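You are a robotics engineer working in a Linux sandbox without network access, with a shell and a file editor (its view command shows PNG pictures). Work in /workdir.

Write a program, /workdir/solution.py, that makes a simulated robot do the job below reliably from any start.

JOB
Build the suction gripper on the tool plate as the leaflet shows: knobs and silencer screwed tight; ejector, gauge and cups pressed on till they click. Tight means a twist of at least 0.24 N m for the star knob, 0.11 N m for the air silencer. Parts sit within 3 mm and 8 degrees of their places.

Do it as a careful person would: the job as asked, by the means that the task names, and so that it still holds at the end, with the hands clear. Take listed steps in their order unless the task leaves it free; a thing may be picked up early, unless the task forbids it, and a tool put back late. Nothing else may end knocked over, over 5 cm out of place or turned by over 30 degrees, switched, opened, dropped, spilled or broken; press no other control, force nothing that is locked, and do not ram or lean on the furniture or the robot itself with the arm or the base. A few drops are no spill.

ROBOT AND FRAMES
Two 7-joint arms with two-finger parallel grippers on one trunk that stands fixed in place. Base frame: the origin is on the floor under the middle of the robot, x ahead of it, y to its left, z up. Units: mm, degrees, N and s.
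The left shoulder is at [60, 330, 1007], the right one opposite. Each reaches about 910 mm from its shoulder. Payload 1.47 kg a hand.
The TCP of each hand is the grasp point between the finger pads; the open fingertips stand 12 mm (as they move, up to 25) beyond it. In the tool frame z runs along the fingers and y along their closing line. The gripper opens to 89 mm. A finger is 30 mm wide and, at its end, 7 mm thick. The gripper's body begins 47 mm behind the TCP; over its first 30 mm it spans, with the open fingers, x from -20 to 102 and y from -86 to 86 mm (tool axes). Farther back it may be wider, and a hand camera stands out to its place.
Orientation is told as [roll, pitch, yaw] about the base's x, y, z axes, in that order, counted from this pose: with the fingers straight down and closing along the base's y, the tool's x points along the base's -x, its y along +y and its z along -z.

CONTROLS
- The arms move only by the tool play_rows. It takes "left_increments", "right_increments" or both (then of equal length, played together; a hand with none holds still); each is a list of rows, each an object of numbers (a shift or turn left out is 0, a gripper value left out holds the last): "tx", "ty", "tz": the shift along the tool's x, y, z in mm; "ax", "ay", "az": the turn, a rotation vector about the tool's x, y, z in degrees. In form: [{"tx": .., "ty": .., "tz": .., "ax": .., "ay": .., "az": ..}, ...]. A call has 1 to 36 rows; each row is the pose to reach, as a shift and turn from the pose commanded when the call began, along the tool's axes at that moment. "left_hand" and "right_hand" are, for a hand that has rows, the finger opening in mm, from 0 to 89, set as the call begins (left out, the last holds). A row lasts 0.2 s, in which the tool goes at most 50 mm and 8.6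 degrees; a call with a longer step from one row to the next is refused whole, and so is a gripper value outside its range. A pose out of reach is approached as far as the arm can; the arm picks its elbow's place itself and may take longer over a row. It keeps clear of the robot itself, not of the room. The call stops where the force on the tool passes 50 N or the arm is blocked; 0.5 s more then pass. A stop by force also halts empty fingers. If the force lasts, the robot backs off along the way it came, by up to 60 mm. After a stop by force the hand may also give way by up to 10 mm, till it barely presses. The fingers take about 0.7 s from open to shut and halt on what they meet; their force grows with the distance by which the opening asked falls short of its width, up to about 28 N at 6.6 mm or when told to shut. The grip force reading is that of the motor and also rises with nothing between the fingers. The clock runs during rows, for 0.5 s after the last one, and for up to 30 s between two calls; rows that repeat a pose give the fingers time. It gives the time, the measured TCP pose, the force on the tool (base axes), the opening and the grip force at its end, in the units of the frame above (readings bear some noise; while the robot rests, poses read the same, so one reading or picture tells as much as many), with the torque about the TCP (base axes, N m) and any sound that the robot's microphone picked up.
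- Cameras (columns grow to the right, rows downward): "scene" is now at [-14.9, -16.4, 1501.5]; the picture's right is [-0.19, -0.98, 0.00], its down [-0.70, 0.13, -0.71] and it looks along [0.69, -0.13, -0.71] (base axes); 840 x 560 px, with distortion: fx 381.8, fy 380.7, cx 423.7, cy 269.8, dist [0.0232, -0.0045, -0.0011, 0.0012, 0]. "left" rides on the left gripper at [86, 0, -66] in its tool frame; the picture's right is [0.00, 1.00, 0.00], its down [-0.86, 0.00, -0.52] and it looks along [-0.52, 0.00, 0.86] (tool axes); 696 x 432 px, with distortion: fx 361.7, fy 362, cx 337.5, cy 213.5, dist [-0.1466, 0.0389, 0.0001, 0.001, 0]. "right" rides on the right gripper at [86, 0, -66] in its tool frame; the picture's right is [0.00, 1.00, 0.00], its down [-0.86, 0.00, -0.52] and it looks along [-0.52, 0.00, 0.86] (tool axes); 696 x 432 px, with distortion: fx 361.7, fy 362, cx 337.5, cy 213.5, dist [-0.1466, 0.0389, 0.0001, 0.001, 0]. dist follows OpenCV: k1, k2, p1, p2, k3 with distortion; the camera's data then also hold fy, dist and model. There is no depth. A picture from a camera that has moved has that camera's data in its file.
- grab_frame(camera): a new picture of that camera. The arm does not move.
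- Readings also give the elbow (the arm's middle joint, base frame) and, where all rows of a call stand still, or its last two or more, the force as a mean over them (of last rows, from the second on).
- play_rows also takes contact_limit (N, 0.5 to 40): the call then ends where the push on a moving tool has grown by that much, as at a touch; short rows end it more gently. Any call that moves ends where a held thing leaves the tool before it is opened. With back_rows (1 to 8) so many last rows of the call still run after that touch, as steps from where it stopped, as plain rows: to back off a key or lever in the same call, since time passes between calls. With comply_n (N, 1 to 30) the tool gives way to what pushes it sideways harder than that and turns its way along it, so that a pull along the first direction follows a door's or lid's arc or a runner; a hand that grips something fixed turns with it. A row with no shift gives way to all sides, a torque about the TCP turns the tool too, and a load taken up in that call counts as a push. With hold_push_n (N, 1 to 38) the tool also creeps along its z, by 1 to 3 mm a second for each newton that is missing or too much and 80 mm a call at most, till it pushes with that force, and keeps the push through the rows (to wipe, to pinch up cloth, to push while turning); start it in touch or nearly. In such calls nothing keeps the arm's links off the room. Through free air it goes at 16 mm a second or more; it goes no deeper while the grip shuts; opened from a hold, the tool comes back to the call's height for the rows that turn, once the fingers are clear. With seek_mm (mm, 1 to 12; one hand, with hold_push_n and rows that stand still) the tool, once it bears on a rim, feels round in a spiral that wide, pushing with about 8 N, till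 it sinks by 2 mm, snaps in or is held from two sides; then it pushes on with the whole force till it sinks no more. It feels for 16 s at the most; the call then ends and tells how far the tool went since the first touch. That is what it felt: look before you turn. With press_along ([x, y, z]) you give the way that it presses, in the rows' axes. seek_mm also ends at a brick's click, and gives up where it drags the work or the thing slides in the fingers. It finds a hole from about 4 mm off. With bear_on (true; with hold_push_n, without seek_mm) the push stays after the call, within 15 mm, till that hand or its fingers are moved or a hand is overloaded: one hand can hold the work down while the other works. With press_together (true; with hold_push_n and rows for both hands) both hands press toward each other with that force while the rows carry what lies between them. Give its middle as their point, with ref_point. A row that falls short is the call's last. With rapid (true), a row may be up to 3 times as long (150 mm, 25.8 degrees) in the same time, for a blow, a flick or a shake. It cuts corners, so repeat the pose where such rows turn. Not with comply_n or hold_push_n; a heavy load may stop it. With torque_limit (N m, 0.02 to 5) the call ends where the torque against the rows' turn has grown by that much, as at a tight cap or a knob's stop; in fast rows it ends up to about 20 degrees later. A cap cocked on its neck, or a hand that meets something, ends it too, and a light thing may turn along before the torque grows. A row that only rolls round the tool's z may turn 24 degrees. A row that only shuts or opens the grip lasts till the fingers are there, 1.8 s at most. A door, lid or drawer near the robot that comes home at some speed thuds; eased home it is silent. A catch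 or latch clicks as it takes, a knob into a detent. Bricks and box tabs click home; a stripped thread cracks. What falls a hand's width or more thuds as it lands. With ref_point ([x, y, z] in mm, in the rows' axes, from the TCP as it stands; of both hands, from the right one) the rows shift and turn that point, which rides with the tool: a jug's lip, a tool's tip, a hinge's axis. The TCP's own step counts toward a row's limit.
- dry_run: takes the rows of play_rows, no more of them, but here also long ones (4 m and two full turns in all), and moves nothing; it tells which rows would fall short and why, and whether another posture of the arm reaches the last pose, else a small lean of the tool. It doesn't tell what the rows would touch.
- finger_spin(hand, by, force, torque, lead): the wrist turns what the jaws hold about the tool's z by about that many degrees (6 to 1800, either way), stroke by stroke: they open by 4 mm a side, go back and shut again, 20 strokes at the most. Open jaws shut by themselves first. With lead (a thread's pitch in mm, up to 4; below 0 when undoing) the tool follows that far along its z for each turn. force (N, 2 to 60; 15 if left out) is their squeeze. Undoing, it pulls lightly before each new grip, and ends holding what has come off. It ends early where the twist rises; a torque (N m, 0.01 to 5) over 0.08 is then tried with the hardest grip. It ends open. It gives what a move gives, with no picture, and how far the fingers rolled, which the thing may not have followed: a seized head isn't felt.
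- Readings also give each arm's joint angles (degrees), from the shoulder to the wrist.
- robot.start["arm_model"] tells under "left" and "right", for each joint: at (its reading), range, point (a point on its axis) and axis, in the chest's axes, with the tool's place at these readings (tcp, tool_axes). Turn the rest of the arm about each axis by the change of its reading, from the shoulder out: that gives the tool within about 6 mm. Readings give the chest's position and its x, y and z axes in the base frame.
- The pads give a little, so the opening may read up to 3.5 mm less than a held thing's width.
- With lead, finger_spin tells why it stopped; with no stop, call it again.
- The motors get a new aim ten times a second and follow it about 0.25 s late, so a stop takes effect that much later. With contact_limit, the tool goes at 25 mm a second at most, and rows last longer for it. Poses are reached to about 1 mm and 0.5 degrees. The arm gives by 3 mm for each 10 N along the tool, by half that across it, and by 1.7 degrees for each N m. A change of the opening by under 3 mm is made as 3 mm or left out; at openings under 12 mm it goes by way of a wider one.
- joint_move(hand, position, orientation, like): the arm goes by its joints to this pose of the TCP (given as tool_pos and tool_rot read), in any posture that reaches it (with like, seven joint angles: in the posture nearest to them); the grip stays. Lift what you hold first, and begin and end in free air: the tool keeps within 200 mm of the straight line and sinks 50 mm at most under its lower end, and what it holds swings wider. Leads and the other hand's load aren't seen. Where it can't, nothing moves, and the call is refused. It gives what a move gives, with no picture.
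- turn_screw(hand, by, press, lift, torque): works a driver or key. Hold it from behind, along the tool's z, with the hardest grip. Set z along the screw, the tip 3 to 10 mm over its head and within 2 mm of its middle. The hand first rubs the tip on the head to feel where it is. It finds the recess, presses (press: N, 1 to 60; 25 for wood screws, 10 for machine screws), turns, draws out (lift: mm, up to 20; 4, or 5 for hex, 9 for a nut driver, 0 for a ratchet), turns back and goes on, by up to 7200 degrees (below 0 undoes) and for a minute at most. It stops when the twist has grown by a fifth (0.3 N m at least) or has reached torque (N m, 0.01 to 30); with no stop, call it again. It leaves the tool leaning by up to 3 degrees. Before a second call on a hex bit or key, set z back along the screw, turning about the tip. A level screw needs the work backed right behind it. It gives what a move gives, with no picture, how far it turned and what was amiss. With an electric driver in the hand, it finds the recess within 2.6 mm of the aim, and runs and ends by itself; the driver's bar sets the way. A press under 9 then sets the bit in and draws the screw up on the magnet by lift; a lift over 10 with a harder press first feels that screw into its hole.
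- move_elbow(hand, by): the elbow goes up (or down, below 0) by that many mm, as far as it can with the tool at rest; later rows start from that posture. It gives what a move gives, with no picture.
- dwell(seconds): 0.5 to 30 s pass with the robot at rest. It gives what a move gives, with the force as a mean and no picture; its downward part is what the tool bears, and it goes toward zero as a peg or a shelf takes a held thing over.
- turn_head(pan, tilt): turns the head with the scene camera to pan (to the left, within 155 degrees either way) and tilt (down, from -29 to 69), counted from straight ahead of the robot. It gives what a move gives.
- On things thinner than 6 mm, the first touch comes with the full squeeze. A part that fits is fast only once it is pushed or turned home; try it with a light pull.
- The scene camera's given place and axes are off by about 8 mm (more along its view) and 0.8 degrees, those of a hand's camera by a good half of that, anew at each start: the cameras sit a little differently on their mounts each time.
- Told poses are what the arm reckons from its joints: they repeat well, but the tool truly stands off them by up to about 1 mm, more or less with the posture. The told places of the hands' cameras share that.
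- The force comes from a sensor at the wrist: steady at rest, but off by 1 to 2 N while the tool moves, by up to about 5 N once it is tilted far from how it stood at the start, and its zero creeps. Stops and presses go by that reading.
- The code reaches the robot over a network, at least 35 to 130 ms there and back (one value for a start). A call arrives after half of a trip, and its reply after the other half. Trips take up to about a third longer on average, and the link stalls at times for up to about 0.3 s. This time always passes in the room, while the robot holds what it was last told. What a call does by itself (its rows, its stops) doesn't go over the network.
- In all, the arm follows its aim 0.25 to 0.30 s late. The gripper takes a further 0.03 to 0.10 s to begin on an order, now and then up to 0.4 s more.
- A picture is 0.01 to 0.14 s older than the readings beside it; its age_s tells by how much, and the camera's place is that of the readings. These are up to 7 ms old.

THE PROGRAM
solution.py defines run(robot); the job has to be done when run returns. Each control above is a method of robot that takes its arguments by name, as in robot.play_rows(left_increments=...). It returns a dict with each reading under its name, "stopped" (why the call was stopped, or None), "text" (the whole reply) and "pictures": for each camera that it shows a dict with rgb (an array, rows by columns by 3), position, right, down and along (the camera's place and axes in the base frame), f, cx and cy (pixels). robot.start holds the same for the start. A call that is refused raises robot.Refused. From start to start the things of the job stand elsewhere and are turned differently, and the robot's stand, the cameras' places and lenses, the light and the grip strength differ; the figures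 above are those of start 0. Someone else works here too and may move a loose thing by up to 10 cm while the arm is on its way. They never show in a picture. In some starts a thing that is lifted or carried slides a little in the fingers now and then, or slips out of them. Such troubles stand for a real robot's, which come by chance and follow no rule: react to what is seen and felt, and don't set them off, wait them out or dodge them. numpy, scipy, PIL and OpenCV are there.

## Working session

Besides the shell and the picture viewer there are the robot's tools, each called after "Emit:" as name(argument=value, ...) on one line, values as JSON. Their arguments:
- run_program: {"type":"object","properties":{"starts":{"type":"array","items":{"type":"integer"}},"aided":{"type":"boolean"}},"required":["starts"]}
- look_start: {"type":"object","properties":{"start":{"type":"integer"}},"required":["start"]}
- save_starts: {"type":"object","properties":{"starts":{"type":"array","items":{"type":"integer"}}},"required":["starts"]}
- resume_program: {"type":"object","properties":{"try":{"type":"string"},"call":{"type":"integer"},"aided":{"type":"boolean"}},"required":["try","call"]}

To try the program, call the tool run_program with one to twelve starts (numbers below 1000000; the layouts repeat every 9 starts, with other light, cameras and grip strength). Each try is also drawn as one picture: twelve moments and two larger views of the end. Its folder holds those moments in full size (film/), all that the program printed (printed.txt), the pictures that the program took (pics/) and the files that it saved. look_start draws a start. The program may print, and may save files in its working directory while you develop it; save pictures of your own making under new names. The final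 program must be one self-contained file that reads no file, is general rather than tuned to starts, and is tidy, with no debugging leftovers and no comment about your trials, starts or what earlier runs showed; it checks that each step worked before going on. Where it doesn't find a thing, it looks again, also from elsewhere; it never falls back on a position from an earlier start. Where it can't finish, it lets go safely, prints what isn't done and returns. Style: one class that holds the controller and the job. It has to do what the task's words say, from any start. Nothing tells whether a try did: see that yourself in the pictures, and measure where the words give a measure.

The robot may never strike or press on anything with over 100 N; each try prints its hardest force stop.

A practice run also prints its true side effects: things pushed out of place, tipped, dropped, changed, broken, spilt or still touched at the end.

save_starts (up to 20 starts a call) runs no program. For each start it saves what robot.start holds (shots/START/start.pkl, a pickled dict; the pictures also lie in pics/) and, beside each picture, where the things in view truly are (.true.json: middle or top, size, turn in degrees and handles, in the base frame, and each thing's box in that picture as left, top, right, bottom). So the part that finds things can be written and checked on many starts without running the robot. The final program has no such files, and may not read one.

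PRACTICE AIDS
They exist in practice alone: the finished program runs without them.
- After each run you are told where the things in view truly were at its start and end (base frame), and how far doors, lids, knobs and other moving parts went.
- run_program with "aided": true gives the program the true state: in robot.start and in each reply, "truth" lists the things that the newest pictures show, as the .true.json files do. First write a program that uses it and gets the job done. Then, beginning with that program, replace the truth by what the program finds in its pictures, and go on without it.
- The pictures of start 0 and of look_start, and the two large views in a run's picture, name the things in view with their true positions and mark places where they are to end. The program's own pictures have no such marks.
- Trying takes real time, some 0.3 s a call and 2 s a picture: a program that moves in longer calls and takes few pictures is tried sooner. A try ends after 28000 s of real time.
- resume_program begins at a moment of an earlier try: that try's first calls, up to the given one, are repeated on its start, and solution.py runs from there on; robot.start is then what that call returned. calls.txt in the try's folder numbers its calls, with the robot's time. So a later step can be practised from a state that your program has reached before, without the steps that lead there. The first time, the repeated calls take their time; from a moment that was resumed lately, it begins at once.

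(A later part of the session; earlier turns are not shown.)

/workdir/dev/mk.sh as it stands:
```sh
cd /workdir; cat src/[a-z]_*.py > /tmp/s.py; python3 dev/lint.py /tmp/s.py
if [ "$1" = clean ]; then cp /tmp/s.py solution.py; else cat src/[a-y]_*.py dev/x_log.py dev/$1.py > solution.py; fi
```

```bash
cd /workdir && cat src/z_run.py dev/x_log.py dev/full.py
```

```text
def run(robot):
    GripperBuilder(robot).work()

import pickle,os,time,traceback,builtins,copy,sys
def print(*a,**k):
    builtins.print(*a,**k)
    with open('log.txt','a') as f: builtins.print(*a,file=f)
np.set_printoptions(precision=1,suppress=True,linewidth=200)
class Thing(SimpleNamespace):
    def __init__(s,name=None,pose=None): s.name=name; s.pose=pose
    __eq__=object.__eq__; __hash__=object.__hash__
class Proxy:
    def __init__(s,r): s.r=r; s.n=0; s.start=r.start; s.Refused=r.Refused; s.last={}
    def __getattr__(s,k):
        f=getattr(s.r,k)
        def g(**kw):
            s.n+=1; s.last=f(**kw); return s.last
        return g
def fp(p): return '(%.1f %.1f %.1f y%.0f t%.0f)'%(*p[0],yaw_of(p),tilt_of(p))
class X(GripperBuilder):
    shots=[]; VERB=1; CP={}
    def __init__(self,robot,resume=None):
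        super().__init__(Proxy(robot)); self.t0=time.time()
        if resume:
            d=pickle.load(open('/workdir/runs/'+resume[0]+'/cp.pkl','rb'))[resume[1]]; d=pickle.loads(d); self.robot.n=d.pop('n'); self.__dict__.update(d); self.t0=time.time()
            self.loose=[Thing(*t) for t in self.loose]
            self.fitted=[next((s for s in STEPS if s[0]==n and np.allclose(s[1][0],p[0])),(n,p)) for n,p in self.fitted]
    def log(self,*a):
        line=' '.join(str(x) for x in ('%4d %5.0f'%(self.robot.n,self.state['t']),)+a)
        with open('log.txt','a') as f: f.write(line+'\n')
    def cp(self,tag):
        d={k:v for k,v in self.__dict__.items() if k not in('robot',)}; d['n']=self.robot.n; d['loose']=self.stock()
        d['state']={k:v for k,v in self.state.items() if k!='pictures'}
        self.CP[self.robot.n]=pickle.dumps(d); self.log('== cp',tag,'real %.0f cpu %.0f'%(time.time()-self.t0,time.process_time()))
    def truth(self,name=None):
        T=self.robot.last.get('truth') or []
        if isinstance(T,dict): T=T.get('things',T)
        return [t for t in T if name is None or name in t['name']]
    def look(self):
        v=super().look(); shot=self.robot.last['pictures'][self.hand]
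        rec={k:x for k,x in shot.items() if k!='rgb'}
        rec.update(jpg=cv2.imencode('.jpg',shot['rgb'][:,:,::-1],[1,95,cv2.IMWRITE_JPEG_SAMPLING_FACTOR,cv2.IMWRITE_JPEG_SAMPLING_FACTOR_444])[1],cam=self.hand,tool=v.tool,gap=v.gap,mount=dict(self.mount),n=self.robot.n,plates=dict(self.plates),load=copy.deepcopy(self.load),fitted=list(self.fitted),loose=self.stock(),tumbled=set(self.tumbled),truth=self.truth(),by=sys._getframe(1).f_code.co_name)
        v.idx=len(self.shots); self.shots.append(rec); return v
    def save(self):
        pickle.dump(self.shots,open('shots.pkl','wb')); pickle.dump(self.CP,open('cp.pkl','wb'))
    def play(self,paths,gap=None,**o):
        try: r=super().play(paths,gap,**o)
        finally:
            extra=[x[:160] for x in self.state['text'].split('\n') if not x.startswith(('t:','left_','right_','chest','head','left joints','right joints')) and 'as much as was asked' not in x and 'torque grew' not in x and x.strip() and 'truth' not in x[:8]]
            if extra: self.log('   !',extra,self.tool()[0],'by',sys._getframe(2).f_code.co_name,sys._getframe(3).f_code.co_name)
        return r
    def feel(self,shift,limit=4.0,step=3.0):
        a=self.here; r=super().feel(shift,limit,step)
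        if r: self.log('     felt after %.1f of %.1f'%(np.linalg.norm(self.tool()[0]-a[0]),np.linalg.norm(shift)),'F',self.force())
        return r
    def lower(self,place,grips):
        r=super().lower(place,grips)
        self.log('     lower',*[chain(self.tool(h),g)[0]-place[0] for h,g in grips.items()],'F',self.force(),'gap',self.gap()); return r
    def slide_home(self,part,place,grips):
        n=self.robot.n
        try: return super().slide_home(part,place,grips)
        finally:
            if self.robot.n>n: self.log('     SLID calls',self.robot.n-n,'rise %.1f'%self.rise(place,grips))
    def calibrate(self,s):
        r=super().calibrate(s); self.log('cal',self.hand,len(s),'%.2f'%r,fp(self.plate)); return r
    def notice(self,view):
        old={id(t):(t,t.pose) for t in self.loose}; t0=time.process_time(); r=super().notice(view); new={id(t):t for t in self.loose}
        f=lambda s,t,p:'%s%s%s%s'%(s,t.name,middle_of(t.name,p).round().astype(int)[:2+int(p[0][2]>780)],'' if standing(p) else 't%.0f'%tilt_of(p))
        ch=[f('+',t,t.pose) for k,t in new.items() if k not in old]+[f('-',t,p) for k,(t,p) in old.items() if k not in new]
        dt=time.process_time()-t0
        if ch or dt>3: self.log('  notice #%d %.1fs'%(view.idx,dt),*ch,'missing',dict(self.missing()) if self.done or len(self.plates)>1 else '')
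        return r
    def pick_up(self,thing,plan):
        self.log('  pick' if plan.purpose=='take' else '  '+plan.purpose.upper(),thing.name,fp(thing.pose),plan.hand,'hd %.0f tilt %.0f room %.1f'%(wrap(heading_of(plan.tool)),np.degrees(np.arctan2(plan.tool[1][2,0],-plan.tool[1][2,2])),plan.room),'slant'*int(plan.way[2]<.99),'#%d'%(len(self.shots)-1))
        r=super().pick_up(thing,plan)
        if not r: self.log('  PICK FAILED',self.state['stopped'],self.gap())
        return r
    def grasp(self,*a):
        r=super().grasp(*a)
        if not r or not a[-1]: self.log('   grasp',r,'gap',self.gap())
        return r
    def set_down(self,pose,way):
        self.log('   set down',fp(pose)); return super().set_down(pose,way)
    def check_load(self,view):
        L=self.load; g=chain(view.tool,L.grip); r=super().check_load(view); q=chain(view.tool,L.grip)
        T=[t for t in self.truth(L.name) if np.linalg.norm(np.array(t['centre'][:2])-q[0][:2])<25]
        tr=''.join(' true %s tilt %s'%(np.array(t['centre'])-q[0]-UP*(37.5 if L.name=='arm' else PARTS[L.name].height/2),t['tilt']) for t in T)
        self.log('   load #%d'%view.idx,q[0]-g[0],'bias %.1f sup %.2f/%d gap %.1f'%(L.bias or 0,r.support,r.seen,self.gap()),tr); return r
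    def measure(self,view,place):
        r=super().measure(view,place); self.log('   measure #%d'%view.idx,r[0]-place[0],'%.1f'%wrap(yaw_of(r)-yaw_of(place)),'FAILED'*(r is place),'hd %.0f'%wrap(heading_of(view.tool))); return r
    def locate_arm(self):
        r=super().locate_arm(); self.log('   arm at',fp(r),'#%d'%(len(self.shots)-1),self.lf); return r
    def fit(self,view,model,guess,*a,**k):
        r=super().fit(view,model,guess,*a,**k)
        if sys._getframe(2).f_code.co_name=='locate_arm' or sys._getframe(1).f_code.co_name=='locate_arm':
            if getattr(self,'lfi',None)!=view.idx or r.closeness>self.lfc: self.lfi=view.idx; self.lfc=r.closeness; self.lf=fp(chain(inverse(self.plate),r.pose))+' %.2f'%r.support
        return r
    def press_home(self,part,place,grips,zero):
        self.fs=[]; self.pg=(place,grips)
        try: return super().press_home(part,place,grips,zero)
        finally: self.log('   press',' '.join(self.fs),'rise %.1f'%self.rise(place,grips))
    def push(self,force,zero):
        r=super().push(force,zero)
        if force: self.fs.append('%.0f/%.1f'%(r,self.rise(*self.pg)))
        return r
    def twist(self,p):
        r=super().twist(p); self.tw.append('%.2f'%r); return r
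    def screw_home(self,part,place):
        self.tw=[]
        try: return super().screw_home(part,place)
        finally: self.log('   screw',self.strokes,' '.join(self.tw[-10:]))
    def regain(self,part,place):
        n=self.robot.n; r=super().regain(part,place)
        if self.robot.n>n: self.log('   REGAIN',r is not None)
        return r
    def do_step(self,name,spot):
        self.cp(self.done); self.log('STEP',self.done,name,spot[0]); return super().do_step(name,spot)
def run(robot):
    j=X(robot)
    try:
        j.work(); j.log('END real %.0f cpu %.0f'%(time.time()-j.t0,time.process_time()))
    except Exception: print(traceback.format_exc())
    finally: j.save()
```

```bash
cd /workdir && sh dev/mk.sh full
```

```text
unused globals ['PIN_TOP', '_', 'lobe', 'skeleton']
long 154 for piece in ((rings((r, EJECTOR_TOP), (r, top), x
long 179 (rings((9.9, 0)), "yellow", "sole"), (rings((4.6, 
long 298 for wide, thick, front, back in ((15, 7, 0, 18), (
long 544 return np.linalg.norm(flat) < 1.3 and np.all(np.ab
long 893 return float(min(np.max([low[0] - x, x - high[0], 
long 924 free = np.all([placed(pose, corners)[..., 2].min(a
```

Emit:
run_program(starts=[0,1,2,4], aided=true)

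```text
start 0: the program ran to its end; ended at 972 s after 604 calls; force stops 0; side effects: none; picture: runs/025_start0/film.png
truly, at the start (base frame, mm): cup arm middle [673.0, 124.0, 778.0], turned 30.0 degrees; guide bush middle [611.0, -167.0, 748.0], turned 86.0 degrees; coil spring middle [611.0, -103.0, 753.0], turned 106.0 degrees; guide bush middle [550.0, -179.0, 748.0], turned 103.0 degrees; coil spring middle [529.0, -226.0, 753.0], turned 95.0 degrees; cup arm middle [750.0, 245.0, 778.0], turned -3.0 degrees; guide bush middle [530.0, -301.0, 748.0], turned 67.0 degrees; coil spring middle [656.0, -265.0, 753.0], turned 64.0 degrees; guide bush middle [550.0, -356.0, 748.0], turned 119.0 degrees; coil spring middle [749.0, -297.0, 753.0], turned 79.0 degrees; star knob middle [532.0, 306.0, 751.0], turned 61.0 degrees; suction cup middle [739.0, -249.0, 760.0], turned 88.0 degrees; suction cup middle [587.0, -254.0, 760.0], turned 85.0 degrees; star knob middle [544.0, 388.0, 751.0], turned 120.0 degrees; suction cup middle [700.0, -155.0, 760.0], turned 113.0 degrees; suction cup middle [719.0, -365.0, 760.0], turned 117.0 degrees
truly, at the end (base frame, mm): cup arm middle [640.0, -20.0, 823.0], turned -90.0 degrees; guide bush middle [611.0, -167.0, 748.0], turned 86.0 degrees; coil spring middle [542.0, -490.0, 753.0], turned 46.0 degrees; guide bush middle [550.0, -179.0, 748.0], turned 103.0 degrees; coil spring middle [529.0, -226.0, 753.0], turned 95.0 degrees; cup arm middle [780.0, -20.0, 823.0], turned -90.0 degrees; guide bush middle [530.0, -301.0, 748.0], turned 67.0 degrees; coil spring middle [656.0, -265.0, 753.0], turned 64.0 degrees; guide bush middle [550.0, -356.0, 748.0], turned 119.0 degrees; coil spring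 middle [749.0, -297.0, 753.0], turned 79.0 degrees; star knob middle [532.0, 306.0, 751.0], turned 61.0 degrees; suction cup middle [739.0, -249.0, 760.0], turned 88.0 degrees; suction cup middle [587.0, -254.0, 760.0], turned 85.0 degrees; star knob middle [544.0, 388.0, 751.0], turned 120.0 degrees; suction cup middle [700.0, -155.0, 760.0], turned 113.0 degrees; suction cup middle [719.0, -365.0, 760.0], turned 117.0 degrees
Trouble: a part slipped out of the fingers.
Trouble: the arm is not seated.
Trouble: the arm is not seated.
Trouble: the arm is not seated.
Trouble: the arm is not seated.
Trouble: the arm is not seated.
Stopped: the arm could not be put on. Not put on: 1 x arm, 2 x knob, 1 x silencer, 1 x gauge, 4 x bush, 4 x spring, 4 x cup

start 1: the program ran to its end; ended at 1113 s after 587 calls; force stops 0; side effects: none; picture: runs/025_start1/film.png
truly, at the start (base frame, mm): cup arm middle [674.0, 128.0, 778.0], turned -29.0 degrees; guide bush middle [638.0, -148.0, 748.0], turned 60.0 degrees; coil spring middle [638.0, -204.0, 753.0], turned 57.0 degrees; guide bush middle [525.0, -154.0, 748.0], turned 55.0 degrees; coil spring middle [629.0, -289.0, 753.0], turned 124.0 degrees; cup arm middle [791.0, 247.0, 778.0], turned -3.0 degrees; guide bush middle [555.0, -216.0, 748.0], turned 66.0 degrees; coil spring middle [582.0, -286.0, 753.0], turned 59.0 degrees; guide bush middle [673.0, -405.0, 748.0], turned 111.0 degrees; coil spring middle [649.0, -334.0, 753.0], turned 53.0 degrees; star knob middle [578.0, 243.0, 751.0], turned 89.0 degrees; suction cup middle [717.0, -162.0, 760.0], turned 63.0 degrees; suction cup middle [735.0, -250.0, 760.0], turned 101.0 degrees; star knob middle [568.0, 319.0, 751.0], turned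 109.0 degrees; suction cup middle [800.0, -220.0, 760.0], turned 90.0 degrees; suction cup middle [734.0, -355.0, 760.0], turned 100.0 degrees
truly, at the end (base frame, mm): cup arm middle [640.0, -20.0, 823.0], turned -90.0 degrees; guide bush middle [638.0, -148.0, 748.0], turned 60.0 degrees; coil spring middle [638.0, -204.0, 753.0], turned 57.0 degrees; guide bush middle [525.0, -154.0, 748.0], turned 55.0 degrees; coil spring middle [629.0, -289.0, 753.0], turned 124.0 degrees; cup arm middle [780.0, -19.0, 823.0], turned -90.0 degrees; guide bush middle [555.0, -216.0, 748.0], turned 66.0 degrees; coil spring middle [582.0, -286.0, 753.0], turned 59.0 degrees; guide bush middle [673.0, -405.0, 748.0], turned 111.0 degrees; coil spring middle [649.0, -334.0, 753.0], turned 53.0 degrees; star knob middle [578.0, 243.0, 751.0], turned 89.0 degrees; suction cup middle [717.0, -162.0, 760.0], turned 63.0 degrees; suction cup middle [735.0, -250.0, 760.0], turned 101.0 degrees; star knob middle [568.0, 319.0, 751.0], turned 109.0 degrees; suction cup middle [800.0, -220.0, 760.0], turned 90.0 degrees; suction cup middle [734.0, -355.0, 760.0], turned 100.0 degrees
Trouble: the arm did not slide home.
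Trouble: the arm did not slide home.
Trouble: the arm did not slide home.
Trouble: the arm is not seated.
Trouble: the arm is not seated.
Trouble: the arm is not seated.
Stopped: the arm could not be put on. Not put on: 1 x arm, 2 x knob, 1 x silencer, 1 x gauge, 4 x bush, 4 x spring, 4 x cup

start 2: the program ran to its end; ended at 808 s after 450 calls; force stops 0; side effects: none; picture: runs/025_start2/film.png
truly, at the start (base frame, mm): cup arm middle [671.0, 156.0, 778.0], turned 14.0 degrees; guide bush middle [527.0, -222.0, 748.0], turned 58.0 degrees; coil spring middle [693.0, -228.0, 753.0], turned 82.0 degrees; guide bush middle [694.0, -169.0, 748.0], turned 74.0 degrees; coil spring middle [623.0, -261.0, 753.0], turned 111.0 degrees; cup arm middle [666.0, 237.0, 778.0], turned 2.0 degrees; guide bush middle [571.0, -281.0, 748.0], turned 111.0 degrees; coil spring middle [522.0, -304.0, 753.0], turned 69.0 degrees; guide bush middle [578.0, -388.0, 748.0], turned 58.0 degrees; coil spring middle [753.0, -376.0, 753.0], turned 102.0 degrees; star knob middle [626.0, 320.0, 751.0], turned 74.0 degrees; suction cup middle [591.0, -127.0, 760.0], turned 127.0 degrees; suction cup middle [730.0, -290.0, 760.0], turned 100.0 degrees; star knob middle [542.0, 355.0, 751.0], turned 79.0 degrees; suction cup middle [780.0, -210.0, 760.0], turned 112.0 degrees; suction cup middle [824.0, -325.0, 760.0], turned 72.0 degrees
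truly, at the end (base frame, mm): cup arm middle [679.0, -23.0, 774.0], turned -90.0 degrees; guide bush middle [527.0, -222.0, 748.0], turned 58.0 degrees; coil spring middle [693.0, -228.0, 753.0], turned 82.0 degrees; guide bush middle [694.0, -169.0, 748.0], turned 74.0 degrees; coil spring middle [623.0, -261.0, 753.0], turned 111.0 degrees; cup arm middle [780.0, -20.0, 823.0], turned -90.0 degrees; guide bush middle [571.0, -281.0, 748.0], turned 111.0 degrees; coil spring middle [522.0, -304.0, 753.0], turned 69.0 degrees; guide bush middle [578.0, -388.0, 748.0], turned 58.0 degrees; coil spring middle [753.0, -376.0, 753.0], turned 102.0 degrees; star knob middle [626.0, 320.0, 751.0], turned 74.0 degrees; suction cup middle [591.0, -127.0, 760.0], turned 127.0 degrees; suction cup middle [730.0, -290.0, 760.0], turned 100.0 degrees; star knob middle [542.0, 355.0, 751.0], turned 79.0 degrees; suction cup middle [780.0, -210.0, 760.0], turned 112.0 degrees; suction cup middle [824.0, -325.0, 760.0], turned 72.0 degrees
Trouble: the arm did not slide home.
Trouble: the arm is not on its pins.
Stopped: no arm was found that could be picked up. Not put on: 1 x arm, 2 x knob, 1 x silencer, 1 x gauge, 4 x bush, 4 x spring, 4 x cup

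start 4: the program ran to its end; ended at 870 s after 528 calls; force stops 0; side effects: none; picture: runs/025_start4/film.png
truly, at the start (base frame, mm): cup arm middle [732.0, 144.0, 778.0], turned -4.0 degrees; guide bush middle [625.0, -95.0, 748.0], turned 120.0 degrees; coil spring middle [621.0, -211.0, 753.0], turned 121.0 degrees; guide bush middle [593.0, -146.0, 748.0], turned 100.0 degrees; coil spring middle [555.0, -143.0, 753.0], turned 67.0 degrees; cup arm middle [828.0, 246.0, 778.0], turned 5.0 degrees; guide bush middle [512.0, -328.0, 748.0], turned 95.0 degrees; coil spring middle [648.0, -318.0, 753.0], turned 74.0 degrees; guide bush middle [597.0, -285.0, 748.0], turned 106.0 degrees; coil spring middle [599.0, -352.0, 753.0], turned 65.0 degrees; star knob middle [594.0, 269.0, 751.0], turned 121.0 degrees; suction cup middle [698.0, -154.0, 760.0], turned 94.0 degrees; suction cup middle [697.0, -255.0, 760.0], turned 80.0 degrees; star knob middle [521.0, 332.0, 751.0], turned 87.0 degrees; suction cup middle [786.0, -200.0, 760.0], turned 91.0 degrees; suction cup middle [740.0, -358.0, 760.0], turned 77.0 degrees
truly, at the end (base frame, mm): cup arm middle [732.0, 144.0, 778.0], turned -4.0 degrees; guide bush middle [542.0, -451.0, 748.0], turned 60.0 degrees; coil spring middle [621.0, -211.0, 753.0], turned 121.0 degrees; guide bush middle [593.0, -146.0, 748.0], turned 100.0 degrees; coil spring middle [555.0, -143.0, 753.0], turned 67.0 degrees; cup arm middle [780.0, -20.0, 823.0], turned -90.0 degrees; guide bush middle [512.0, -328.0, 748.0], turned 95.0 degrees; coil spring middle [648.0, -318.0, 753.0], turned 74.0 degrees; guide bush middle [597.0, -285.0, 748.0], turned 106.0 degrees; coil spring middle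 [599.0, -352.0, 753.0], turned 65.0 degrees; star knob middle [594.0, 269.0, 751.0], turned 121.0 degrees; suction cup middle [698.0, -154.0, 760.0], turned 94.0 degrees; suction cup middle [697.0, -255.0, 760.0], turned 80.0 degrees; star knob middle [521.0, 332.0, 751.0], turned 87.0 degrees; suction cup middle [786.0, -200.0, 760.0], turned 91.0 degrees; suction cup middle [740.0, -358.0, 760.0], turned 77.0 degrees
Trouble: the arm is not seated.
Trouble: the arm is not seated.
Trouble: the arm is not seated.
Trouble: the arm is not seated.
Trouble: the arm is not seated.
Trouble: the arm is not seated.
Stopped: the arm could not be put on. Not put on: 2 x arm, 2 x knob, 1 x silencer, 1 x gauge, 4 x bush, 4 x spring, 4 x cup
```

```bash
cd /workdir; for s in 0 1; do echo ---- $s; cut -c1-220 runs/025_start$s/log.txt | head -90; done
```

```text
---- 0
  11    19 cal right 5 0.16 (710.6 -20.4 785.3 y0 t0)
  13    23   notice #5 0.3s +cup[ 720 -366] +cup[ 739 -250] +bush[ 613 -168] +spring[ 657 -266] +spring[ 749 -298] missing 
  15    26   notice #6 0.4s +cup[ 587 -255] +cup[ 700 -156] +bush[ 531 -301] +bush[ 551 -357] +bush[ 551 -179] +spring[ 530 -227] +spring[ 612 -104] missing 
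  28    45 cal left 5 0.19 (709.3 -20.1 784.6 y0 t0)
  30    48   notice #13 0.5s +gauge[809 389] +silencer[895 301] +arm[673 122] +arm[749 245] missing {'ejector': 1, 'knob': 2}
  32    51   notice #14 0.7s +knob[531 306] +knob[544 389] +ejector[710 352] missing {}
  34    54 == cp 0 real 46 cpu 5
  34    54 STEP 0 ejector [0. 0. 0.]
  36    59   pick ejector (709.9 352.5 739.6 y-83 t0) left hd -83 tilt 40 room 32.9  #16
  46    71    load #18 [-0.3  0.8  0. ] bias -1.3 sup 0.81/216 gap 28.1 
  48    76    load #19 [-0.1 -0.1  0. ] bias -1.3 sup 0.90/215 gap 28.1 
  48    76    measure #19 [-0.2  0.2  0. ] 0.0  hd -90
  53    82      lower [ 0.3 -0.2  1.1] F [ 0.  -0.4  0. ] gap 28.1
  59    89    ! ['heard: snap'] [709.7 -13.1 821.2] by push push
  69   101    press 6/0.9 10/0.9 13/0.7 18/0.7 20/0.6 24/-0.6 rise -0.6
  71   104 == cp 1 real 84 cpu 6
  71   104 STEP 1 arm [70.  0.  0.]
  74   112   SHIFT spring (612.1 -103.2 740.3 y0 t0) right hd 60 tilt 30 room 9.8 slant #20
  83   123    grasp True gap 16.6
  84   124    set down (541.6 -490.8 740.3 y-60 t0)
  87   132      felt after 10.0 of 20.0 F [-0.5  1.1  0. ]
  92   138   notice #22 0.1s +spring[ 543 -490] missing {}
  95   145   pick arm (749.1 245.1 739.6 y177 t0) left hd -3 tilt 25 room 10.1  #23
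 105   156    load #25 [-0.2 -0.2  0. ] bias -1.0 sup 0.99/146 gap 29.9  true [1.5 0.2 0.9] tilt 0
 107   161    load #26 [-0.2  0.   0. ] bias -1.0 sup 0.93/148 gap 29.9  true [ 0.9 -0.4  0.2] tilt 0
 107   161    measure #26 [0.4 0.2 0. ] 0.1  hd -90
 110   166      lower [ 0.  0. 10.] F [-0.8  1.1 -3.6] gap 29.9
 112   172      lower [-0.2  0.1  0.2] F [-2.6  2.2  1. ] gap 29.9
 112   172      SLID calls 2 rise 0.2
 116   178    arm at (-71.7 -0.5 -2.0 y-89 t6) #27 (-71.7 -0.5 -2.0 y-89 t6) 0.83
 118   181    measure #28 [0.4 0.1 0. ] -0.1  hd -25
 124   190    measure #29 [ 0.  -0.2  0. ] 0.0  hd 25
 133   205      lower [-1.1 -0.5 24.5] [ 1.   1.4 25. ] F [-0.8  3.6 -0.7] gap 7.9
 135   208      lower [ 0.4 -0.9 24.6] [ 3.5  1.2 25.3] F [-0.4  4.1 -0.8] gap 7.9
 137   211      lower [-0.4  0.2 24.6] [ 2.6  2.5 25.5] F [ 0.   4.2 -0.3] gap 7.9
 139   214      lower [-3.5 -0.8  7.7] [0.5 1.3 8. ] F [ 0.   3.1 -0.1] gap 7.9
 141   221      lower [-3.3 -0.6  0.5] [1.1 1.3 1.8] F [-1.4  3.8  1.8] gap 7.9
 141   221      SLID calls 2 rise 1.1
 146   230    arm at (70.0 0.0 0.0 y-90 t0) #30 (71.2 -0.3 -0.6 y-90 t3) 0.98
 146   230 == cp 2 real 193 cpu 10
 146   230 STEP 2 arm [-70.   0.   0.]
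 148   234   pick arm (672.9 123.3 739.6 y30 t0) left hd 30 tilt 25 room 14.3  #31
 158   246    load #33 [ 0.2 -0.2  0. ] bias -0.8 sup 1.00/146 gap 29.9  true [0.3 0.9 0.9] tilt 0
 159   247    ! ['stopped in row 5 (left hand): the held thing left the tool; the commanded pose is now the measured one'] [671.9 115.5 843.9] by travel bring
Trouble: a part slipped out of the fingers.
 163   253   notice #34 0.8s +arm[671 126] missing {}
 165   258   pick arm (671.1 126.1 739.6 y28 t0) left hd 28 tilt 25 room 15.5  #35
 175   269    load #37 [ 0.2 -0.2  0. ] bias -0.9 sup 1.00/147 gap 29.9  true [0.6 0.9 0.9] tilt 0
 177   274    load #38 [-0.1  0.1 -0. ] bias -0.9 sup 0.98/147 gap 29.9  true [ 0.7 -0.3  0.2] tilt 0
 177   274    measure #38 [0.4 0.3 0. ] 0.1  hd -90
 182   281      lower [-0.2  0.1 10.1] F [-0.1  0.6 -3.5] gap 29.9
 184   288      lower [-0.2  0.1  0.1] F [ 0.2  0.8 -3.1] gap 29.9
 184   288      SLID calls 2 rise 0.1
 188   294    arm at (-70.4 -0.7 -0.1 y-90 t5) #39 (-70.4 -0.7 -0.1 y-90 t5) 0.92
 190   297    measure #40 [0.  0.2 0. ] -0.2  hd -25
 196   304    measure #41 [ 0.1 -0.1  0. ] 0.0  hd 25
 206   318      lower [-1.6 -1.  10.5] [-0.3  1.5 10.7] F [-0.4  3.6 -1.4] gap 7.9
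 208   325      lower [-1.2 -0.9  0.8] [-0.3  1.6  1.6] F [-0.7  4.4 -0.5] gap 7.9
 208   325      SLID calls 2 rise 1.2
 213   333    arm at (-71.3 -0.3 0.3 y-90 t7) #42 (-71.3 -0.3 0.3 y-90 t7) 0.92
 215   336    measure #43 [0.2 0.3 0. ] 0.0  hd -25
 221   344    measure #44 [ 0.3 -0.3  0. ] 0.1  hd 24
 230   356      lower [-1.6 -0.1 10.7] [-0.6  2.3 11.8] F [-2.4  3.3 -0.6] gap 7.9
 232   363      lower [-1.1 -0.9  5.7] [-0.4  1.8  5.9] F [ 0.8  4.  -2.1] gap 7.9
 234   369      lower [-1.4 -0.7  1.7] [-0.4  2.2  2.5] F [0.3 3.7 0. ] gap 7.9
 236   375      SLID calls 6 rise 2.2
 241   384    arm at (-71.0 -0.3 -0.2 y-90 t5) #45 (-71.0 -0.3 -0.2 y-90 t5) 0.96
 243   387    measure #46 [0.2 0.4 0. ] -0.1  hd -25
 249   395    measure #47 [-0.  -0.3  0. ] 0.0  hd 25
 258   408      lower [-1.5 -0.8 10.4] [-0.5  1.5  9.7] F [ 0.8  3.6 -0.6] gap 7.9
 260   415      lower [-2.1 -0.4  1. ] [-0.4  2.1  2.5] F [ 0.7  4.2 -1.1] gap 7.9
 260   415      SLID calls 2 rise 1.8
Trouble: the arm is not seated.
 267   426    arm at (-70.8 -0.2 0.1 y-90 t4) #48 (-70.8 -0.2 0.1 y-90 t4) 0.81
 269   428    measure #49 [0.2 0.4 0. ] -0.0  hd -25
 275   436    measure #50 [ 0.1 -0.3  0. ] 0.0  hd 25
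 284   449      lower [-1.2 -0.3 10.5] [-0.6  1.2 11.1] F [-1.1  3.3 -1. ] gap 7.9
 286   456      lower [-1.6 -0.5  0.3] [-0.3  1.3  1.4] F [-0.7  4.2 -0.8] gap 7.9
 286   456      SLID calls 2 rise 0.9
 291   464    arm at (-71.3 -0.2 -0.0 y-90 t6) #51 (-71.3 -0.2 -0.0 y-90 t6) 0.96
 293   467    measure #52 [0.3 0.5 0. ] -0.2  hd -25
 297   473    measure #53 [ 0.  -0.2  0. ] 0.1  hd 25
 306   486      lower [-2.3 -0.1  9.7] [-1.1  1.3 10.8] F [-2.3  3.6 -0.2] gap 7.9
 308   492      lower [-2.  -0.7  3.4] [-0.2  1.   4.5] F [-1.   3.6 -1.9] gap 7.9
 310   499      lower [-1.3 -0.9  0.6] [0.9 1.2 2.1] F [ 0.7  4.3 -0.5] gap 7.9
 310   499      SLID calls 4 rise 1.4
 315   507    arm at (-71.1 -0.3 -0.1 y-90 t5) #54 (-71.1 -0.3 -0.1 y-90 t5) 0.92
 317   510    measure #55 [0.1 0.4 0. ] -0.2  hd -25
 322   517    measure #56 [ 0.2 -0.2  0. ] -0.0  hd 25
 331   530      lower [-2.3 -0.2  9.7] [-1.2  0.8  9.9] F [-1.7  2.3 -2.1] gap 7.9
---- 1
  13    22 cal right 5 0.18 (709.9 -20.3 785.7 y-0 t0)
  15    26   notice #6 0.3s +cup[ 734 -355] +cup[ 735 -250] +cup[ 800 -220] +bush[ 672 -406] +spring[ 629 -289] +spring[ 639 -204] +spring[ 648 -334] missing 
  17    28   notice #7 0.3s +cup[ 717 -162] +bush[ 555 -216] +bush[ 637 -148] +spring[ 582 -286] missing 
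  19    31   notice #8 0.5s +bush[ 524 -154] missing 
  30    48 cal left 5 0.22 (711.4 -20.4 785.4 y-0 t0)
  32    52   notice #14 0.7s +silencer[738 329] +gauge[750 413] +arm[675 128] +arm[793 248] +ejector[672 368] missing {'knob': 2}
  34    55   notice #15 0.8s +knob[570 320] +knob[579 243] missing {}
  36    58 == cp 0 real 48 cpu 5
  36    58 STEP 0 ejector [0. 0. 0.]
  38    64   pick ejector (670.4 367.1 740.4 y-100 t0) left hd -100 tilt 40 room 16.1  #17
  41    68   notice #18 0.4s +ejector[636 316] -ejector[670 367] missing {}
  42    69   PICK FAILED None 37.2
  44    71   pick ejector (635.9 315.8 740.4 y-100 t0) left hd -100 tilt 40 room 19.8  #19
  54    84    load #21 [0.1 0.3 0. ] bias 0.4 sup 0.81/224 gap 28.1 
  56    90    load #22 [ 0.1 -0.2  0. ] bias 0.4 sup 0.85/221 gap 28.1 
  56    90    measure #22 [-0.4 -0.1  0. ] -0.0  hd -90
  61    95      lower [-0.2  0.1  4.9] F [-0.6  0.6 -0.7] gap 28.1
  68   104    ! ['heard: snap'] [710.6 -15.  822.7] by push push
  76   114    press 1/1.7 6/1.6 10/1.5 13/1.5 17/1.4 21/1.3 23/0.1 rise 0.2
  78   117 == cp 1 real 94 cpu 7
  78   117 STEP 1 arm [70.  0.  0.]
  80   122   pick arm (792.7 247.3 740.4 y177 t0) left hd -3 tilt 25 room 22.2  #23
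  90   134    load #25 [ 0.1  0.3 -0. ] bias -0.9 sup 1.00/155 gap 30.0  true [-1.9  0.7  0.1] tilt 0
  92   140    load #26 [-0. -0. -0.] bias -0.9 sup 1.00/155 gap 30.0  true [-0.7  1.2 -0.1] tilt 0
  92   140    measure #26 [-0.2 -0.6  0. ] 0.0  hd -90
  97   147      lower [ 0.2  0.3 -0.3] F [-2.   0.7  1.3] gap 30.0
 101   154    arm at (-71.2 -0.2 -0.5 y-89 t7) #27 (-71.2 -0.2 -0.5 y-89 t7) 0.89
 103   157    measure #28 [0.1 0.2 0. ] -0.2  hd -25
 109   166    measure #29 [ 0.  -0.5  0. ] 0.0  hd 25
 115   178      lower [ 2.2 -1.7 26.4] [ 0.4  1.3 26.9] F [-1.   1.5  0.2] gap 7.9
 117   181      lower [ 3.6 -1.3 26.8] [ 1.8  1.8 26.9] F [-0.4  2.6  0.1] gap 7.9
 119   184      lower [ 3.1 -0.3 26.6] [ 1.9  2.7 27.2] F [-1.5  1.1  0.2] gap 7.9
 121   188      lower [ 0.5 -1.5  9.6] [-0.5  1.6  9.8] F [-1.1  0.   0.8] gap 7.9
 125   201      lower [-0.1 -1.4  1.9] [0.6 2.  3.7] F [3.2 1.1 0.7] gap 7.9
 127   208      SLID calls 6 rise 2.5
 132   218    arm at (70.0 0.0 0.0 y-90 t0) #30 (71.2 0.2 0.2 y-90 t2) 0.92
 132   218 == cp 2 real 182 cpu 10
 132   218 STEP 2 arm [-70.   0.   0.]
 134   221   pick arm (675.4 127.6 740.4 y151 t0) left hd -29 tilt 25 room 2.5 slant #31
 144   233    load #33 [ 0.9 -0.2  0. ] bias -0.8 sup 1.00/153 gap 30.0  true [-1.3  0.4  0.1] tilt 0
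 147   238    load #34 [-0. -0.  0.] bias -0.8 sup 1.00/153 gap 30.0  true [-0.9  1.4  0.3] tilt 0
 147   238    measure #34 [-0.1 -0.6  0. ] -0.0  hd -90
 152   245      lower [ 0.  -0.4 10.5] F [-0.9  1.2 -1.8] gap 30.0
 156   259      lower [-0.1 -0.1 -0.1] F [-0.5  1.1 -2.1] gap 30.0
 156   259      SLID calls 4 rise -0.1
 160   266    arm at (-71.1 0.0 0.8 y-90 t7) #35 (-71.1 0.0 0.8 y-90 t7) 0.86
 162   268    measure #36 [-0.1  0.1  0. ] 0.0  hd -25
 166   275    measure #37 [ 0.5 -0.5  0. ] 0.1  hd 25
 175   288      lower [ 2.4 -1.1 27.5] [-0.8  2.4 27.1] F [-0.9  1.3 -1.2] gap 7.9
 177   290      lower [ 4.1 -1.6 28. ] [ 0.9  2.  27.8] F [-0.9  0.1  0.5] gap 7.9
 179   293      lower [ 3.1  0.4 27.8] [-0.9  4.  27.4] F [-0.9  0.8  0.3] gap 7.9
 181   297      lower [ 1.6 -1.1 12.5] [-1.6  2.4 12.5] F [-0.5  0.   0.5] gap 7.9
 193   335      SLID calls 12 rise 10.4
Trouble: the arm did not slide home.
 200   347    arm at (-70.6 -0.2 0.3 y-90 t4) #38 (-70.6 -0.2 0.3 y-90 t4) 0.78
 202   350    measure #39 [-0.2 -0.1  0. ] 0.0  hd -25
 207   357    measure #40 [ 0.3 -0.4  0. ] 0.1  hd 25
 216   370      lower [ 1.8 -1.5 14.6] [-1.   0.7 13.3] F [ 0.   0.4 -2.8] gap 7.9
 218   377      lower [ 1.2 -0.9  6.1] [-0.5  1.4  5.1] F [ 2.6  0.2 -3.2] gap 7.9
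 220   384      lower [ 1.3 -1.3  4.1] [-0.   1.3  2.8] F [ 4.8  0.9 -1.1] gap 7.9
 222   390      SLID calls 6 rise 3.4
 227   399    arm at (-71.4 -0.1 0.8 y-90 t8) #41 (-71.4 -0.1 0.8 y-90 t8) 0.86
 229   402    measure #42 [-0.3  0.   0. ] 0.0  hd -25
 234   410    measure #43 [ 0.3 -0.5  0. ] 0.1  hd 25
 243   423      lower [ 2.7 -1.  27.1] [-1.7  2.  26.9] F [-1.6  0.9 -1.4] gap 7.9
 245   426      lower [ 4.2 -1.6 27.8] [ 0.2  1.4 27.9] F [-0.7  0.6  0.1] gap 7.9
 247   428      lower [ 2.9  0.5 27.5] [-1.   3.5 27.3] F [-0.9  0.3 -0.1] gap 7.9
 249   432      lower [ 2.  -0.9 12.2] [-1.6  2.1 12.7] F [-0.3 -0.3  0.4] gap 7.9
 261   470      SLID calls 12 rise 11.9
Trouble: the arm did not slide home.
 268   482    arm at (-71.4 0.2 0.9 y-90 t8) #44 (-71.4 0.2 0.9 y-90 t8) 0.85
 270   484    measure #45 [-0.1  0.2  0. ] 0.1  hd -25
 274   491    measure #46 [ 0.1 -0.4  0. ] 0.1  hd 25
 281   501      lower [ 3.2 -1.4 28. ] [-0.5  2.1 27.5] F [-0.4  0.9 -0.3] gap 7.9
 283   504      lower [ 4.5 -1.5 27.9] [ 0.8  2.2 27.9] F [-1.   0.7  0. ] gap 7.9
 285   507      lower [ 3.5  0.  27.7] [-0.3  3.3 27.6] F [-1.   1.1  0.4] gap 7.9
 287   511      lower [ 1.8 -1.5 13. ] [-1.4  2.5 13. ] F [-0.3  0.4  0.5] gap 7.9
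 299   549      SLID calls 12 rise 12.2
Trouble: the arm did not slide home.
 306   560    arm at (-71.3 0.2 0.6 y-90 t7) #47 (-71.3 0.2 0.6 y-90 t7) 0.84
 308   563    measure #48 [-0.1  0.3  0. ] -0.0  hd -25
 312   569    measure #49 [ 0.3 -0.4  0. ] 0.1  hd 25
 321   583      lower [ 1.5 -1.5 12.2] [-1.8  2.5 11.8] F [-0.3  0.4 -0.6] gap 7.9
 329   609      lower [ 1.5 -2.   5.3] [0.1 2.8 5.4] F [ 0.6  0.3 -0.6] gap 7.9
 331   615      lower [ 1.5 -1.7  2.8] [0.3 2.8 3.5] F [ 0.6 -0.9  1. ] gap 7.9
 333   622      SLID calls 12 rise 2.4
 338   632    arm at (-71.2 0.4 0.8 y-90 t7) #50 (-71.2 0.4 0.8 y-90 t7) 0.88
 340   636    measure #51 [0.1 0.3 0. ] 0.0  hd -25
 343   641    measure #52 [ 0.4 -0.4  0. ] 0.1  hd 25
 352   655      lower [ 1.2 -1.4 12. ] [-0.9  2.2 12.3] F [-0.1  0.6 -0.8] gap 7.9
```

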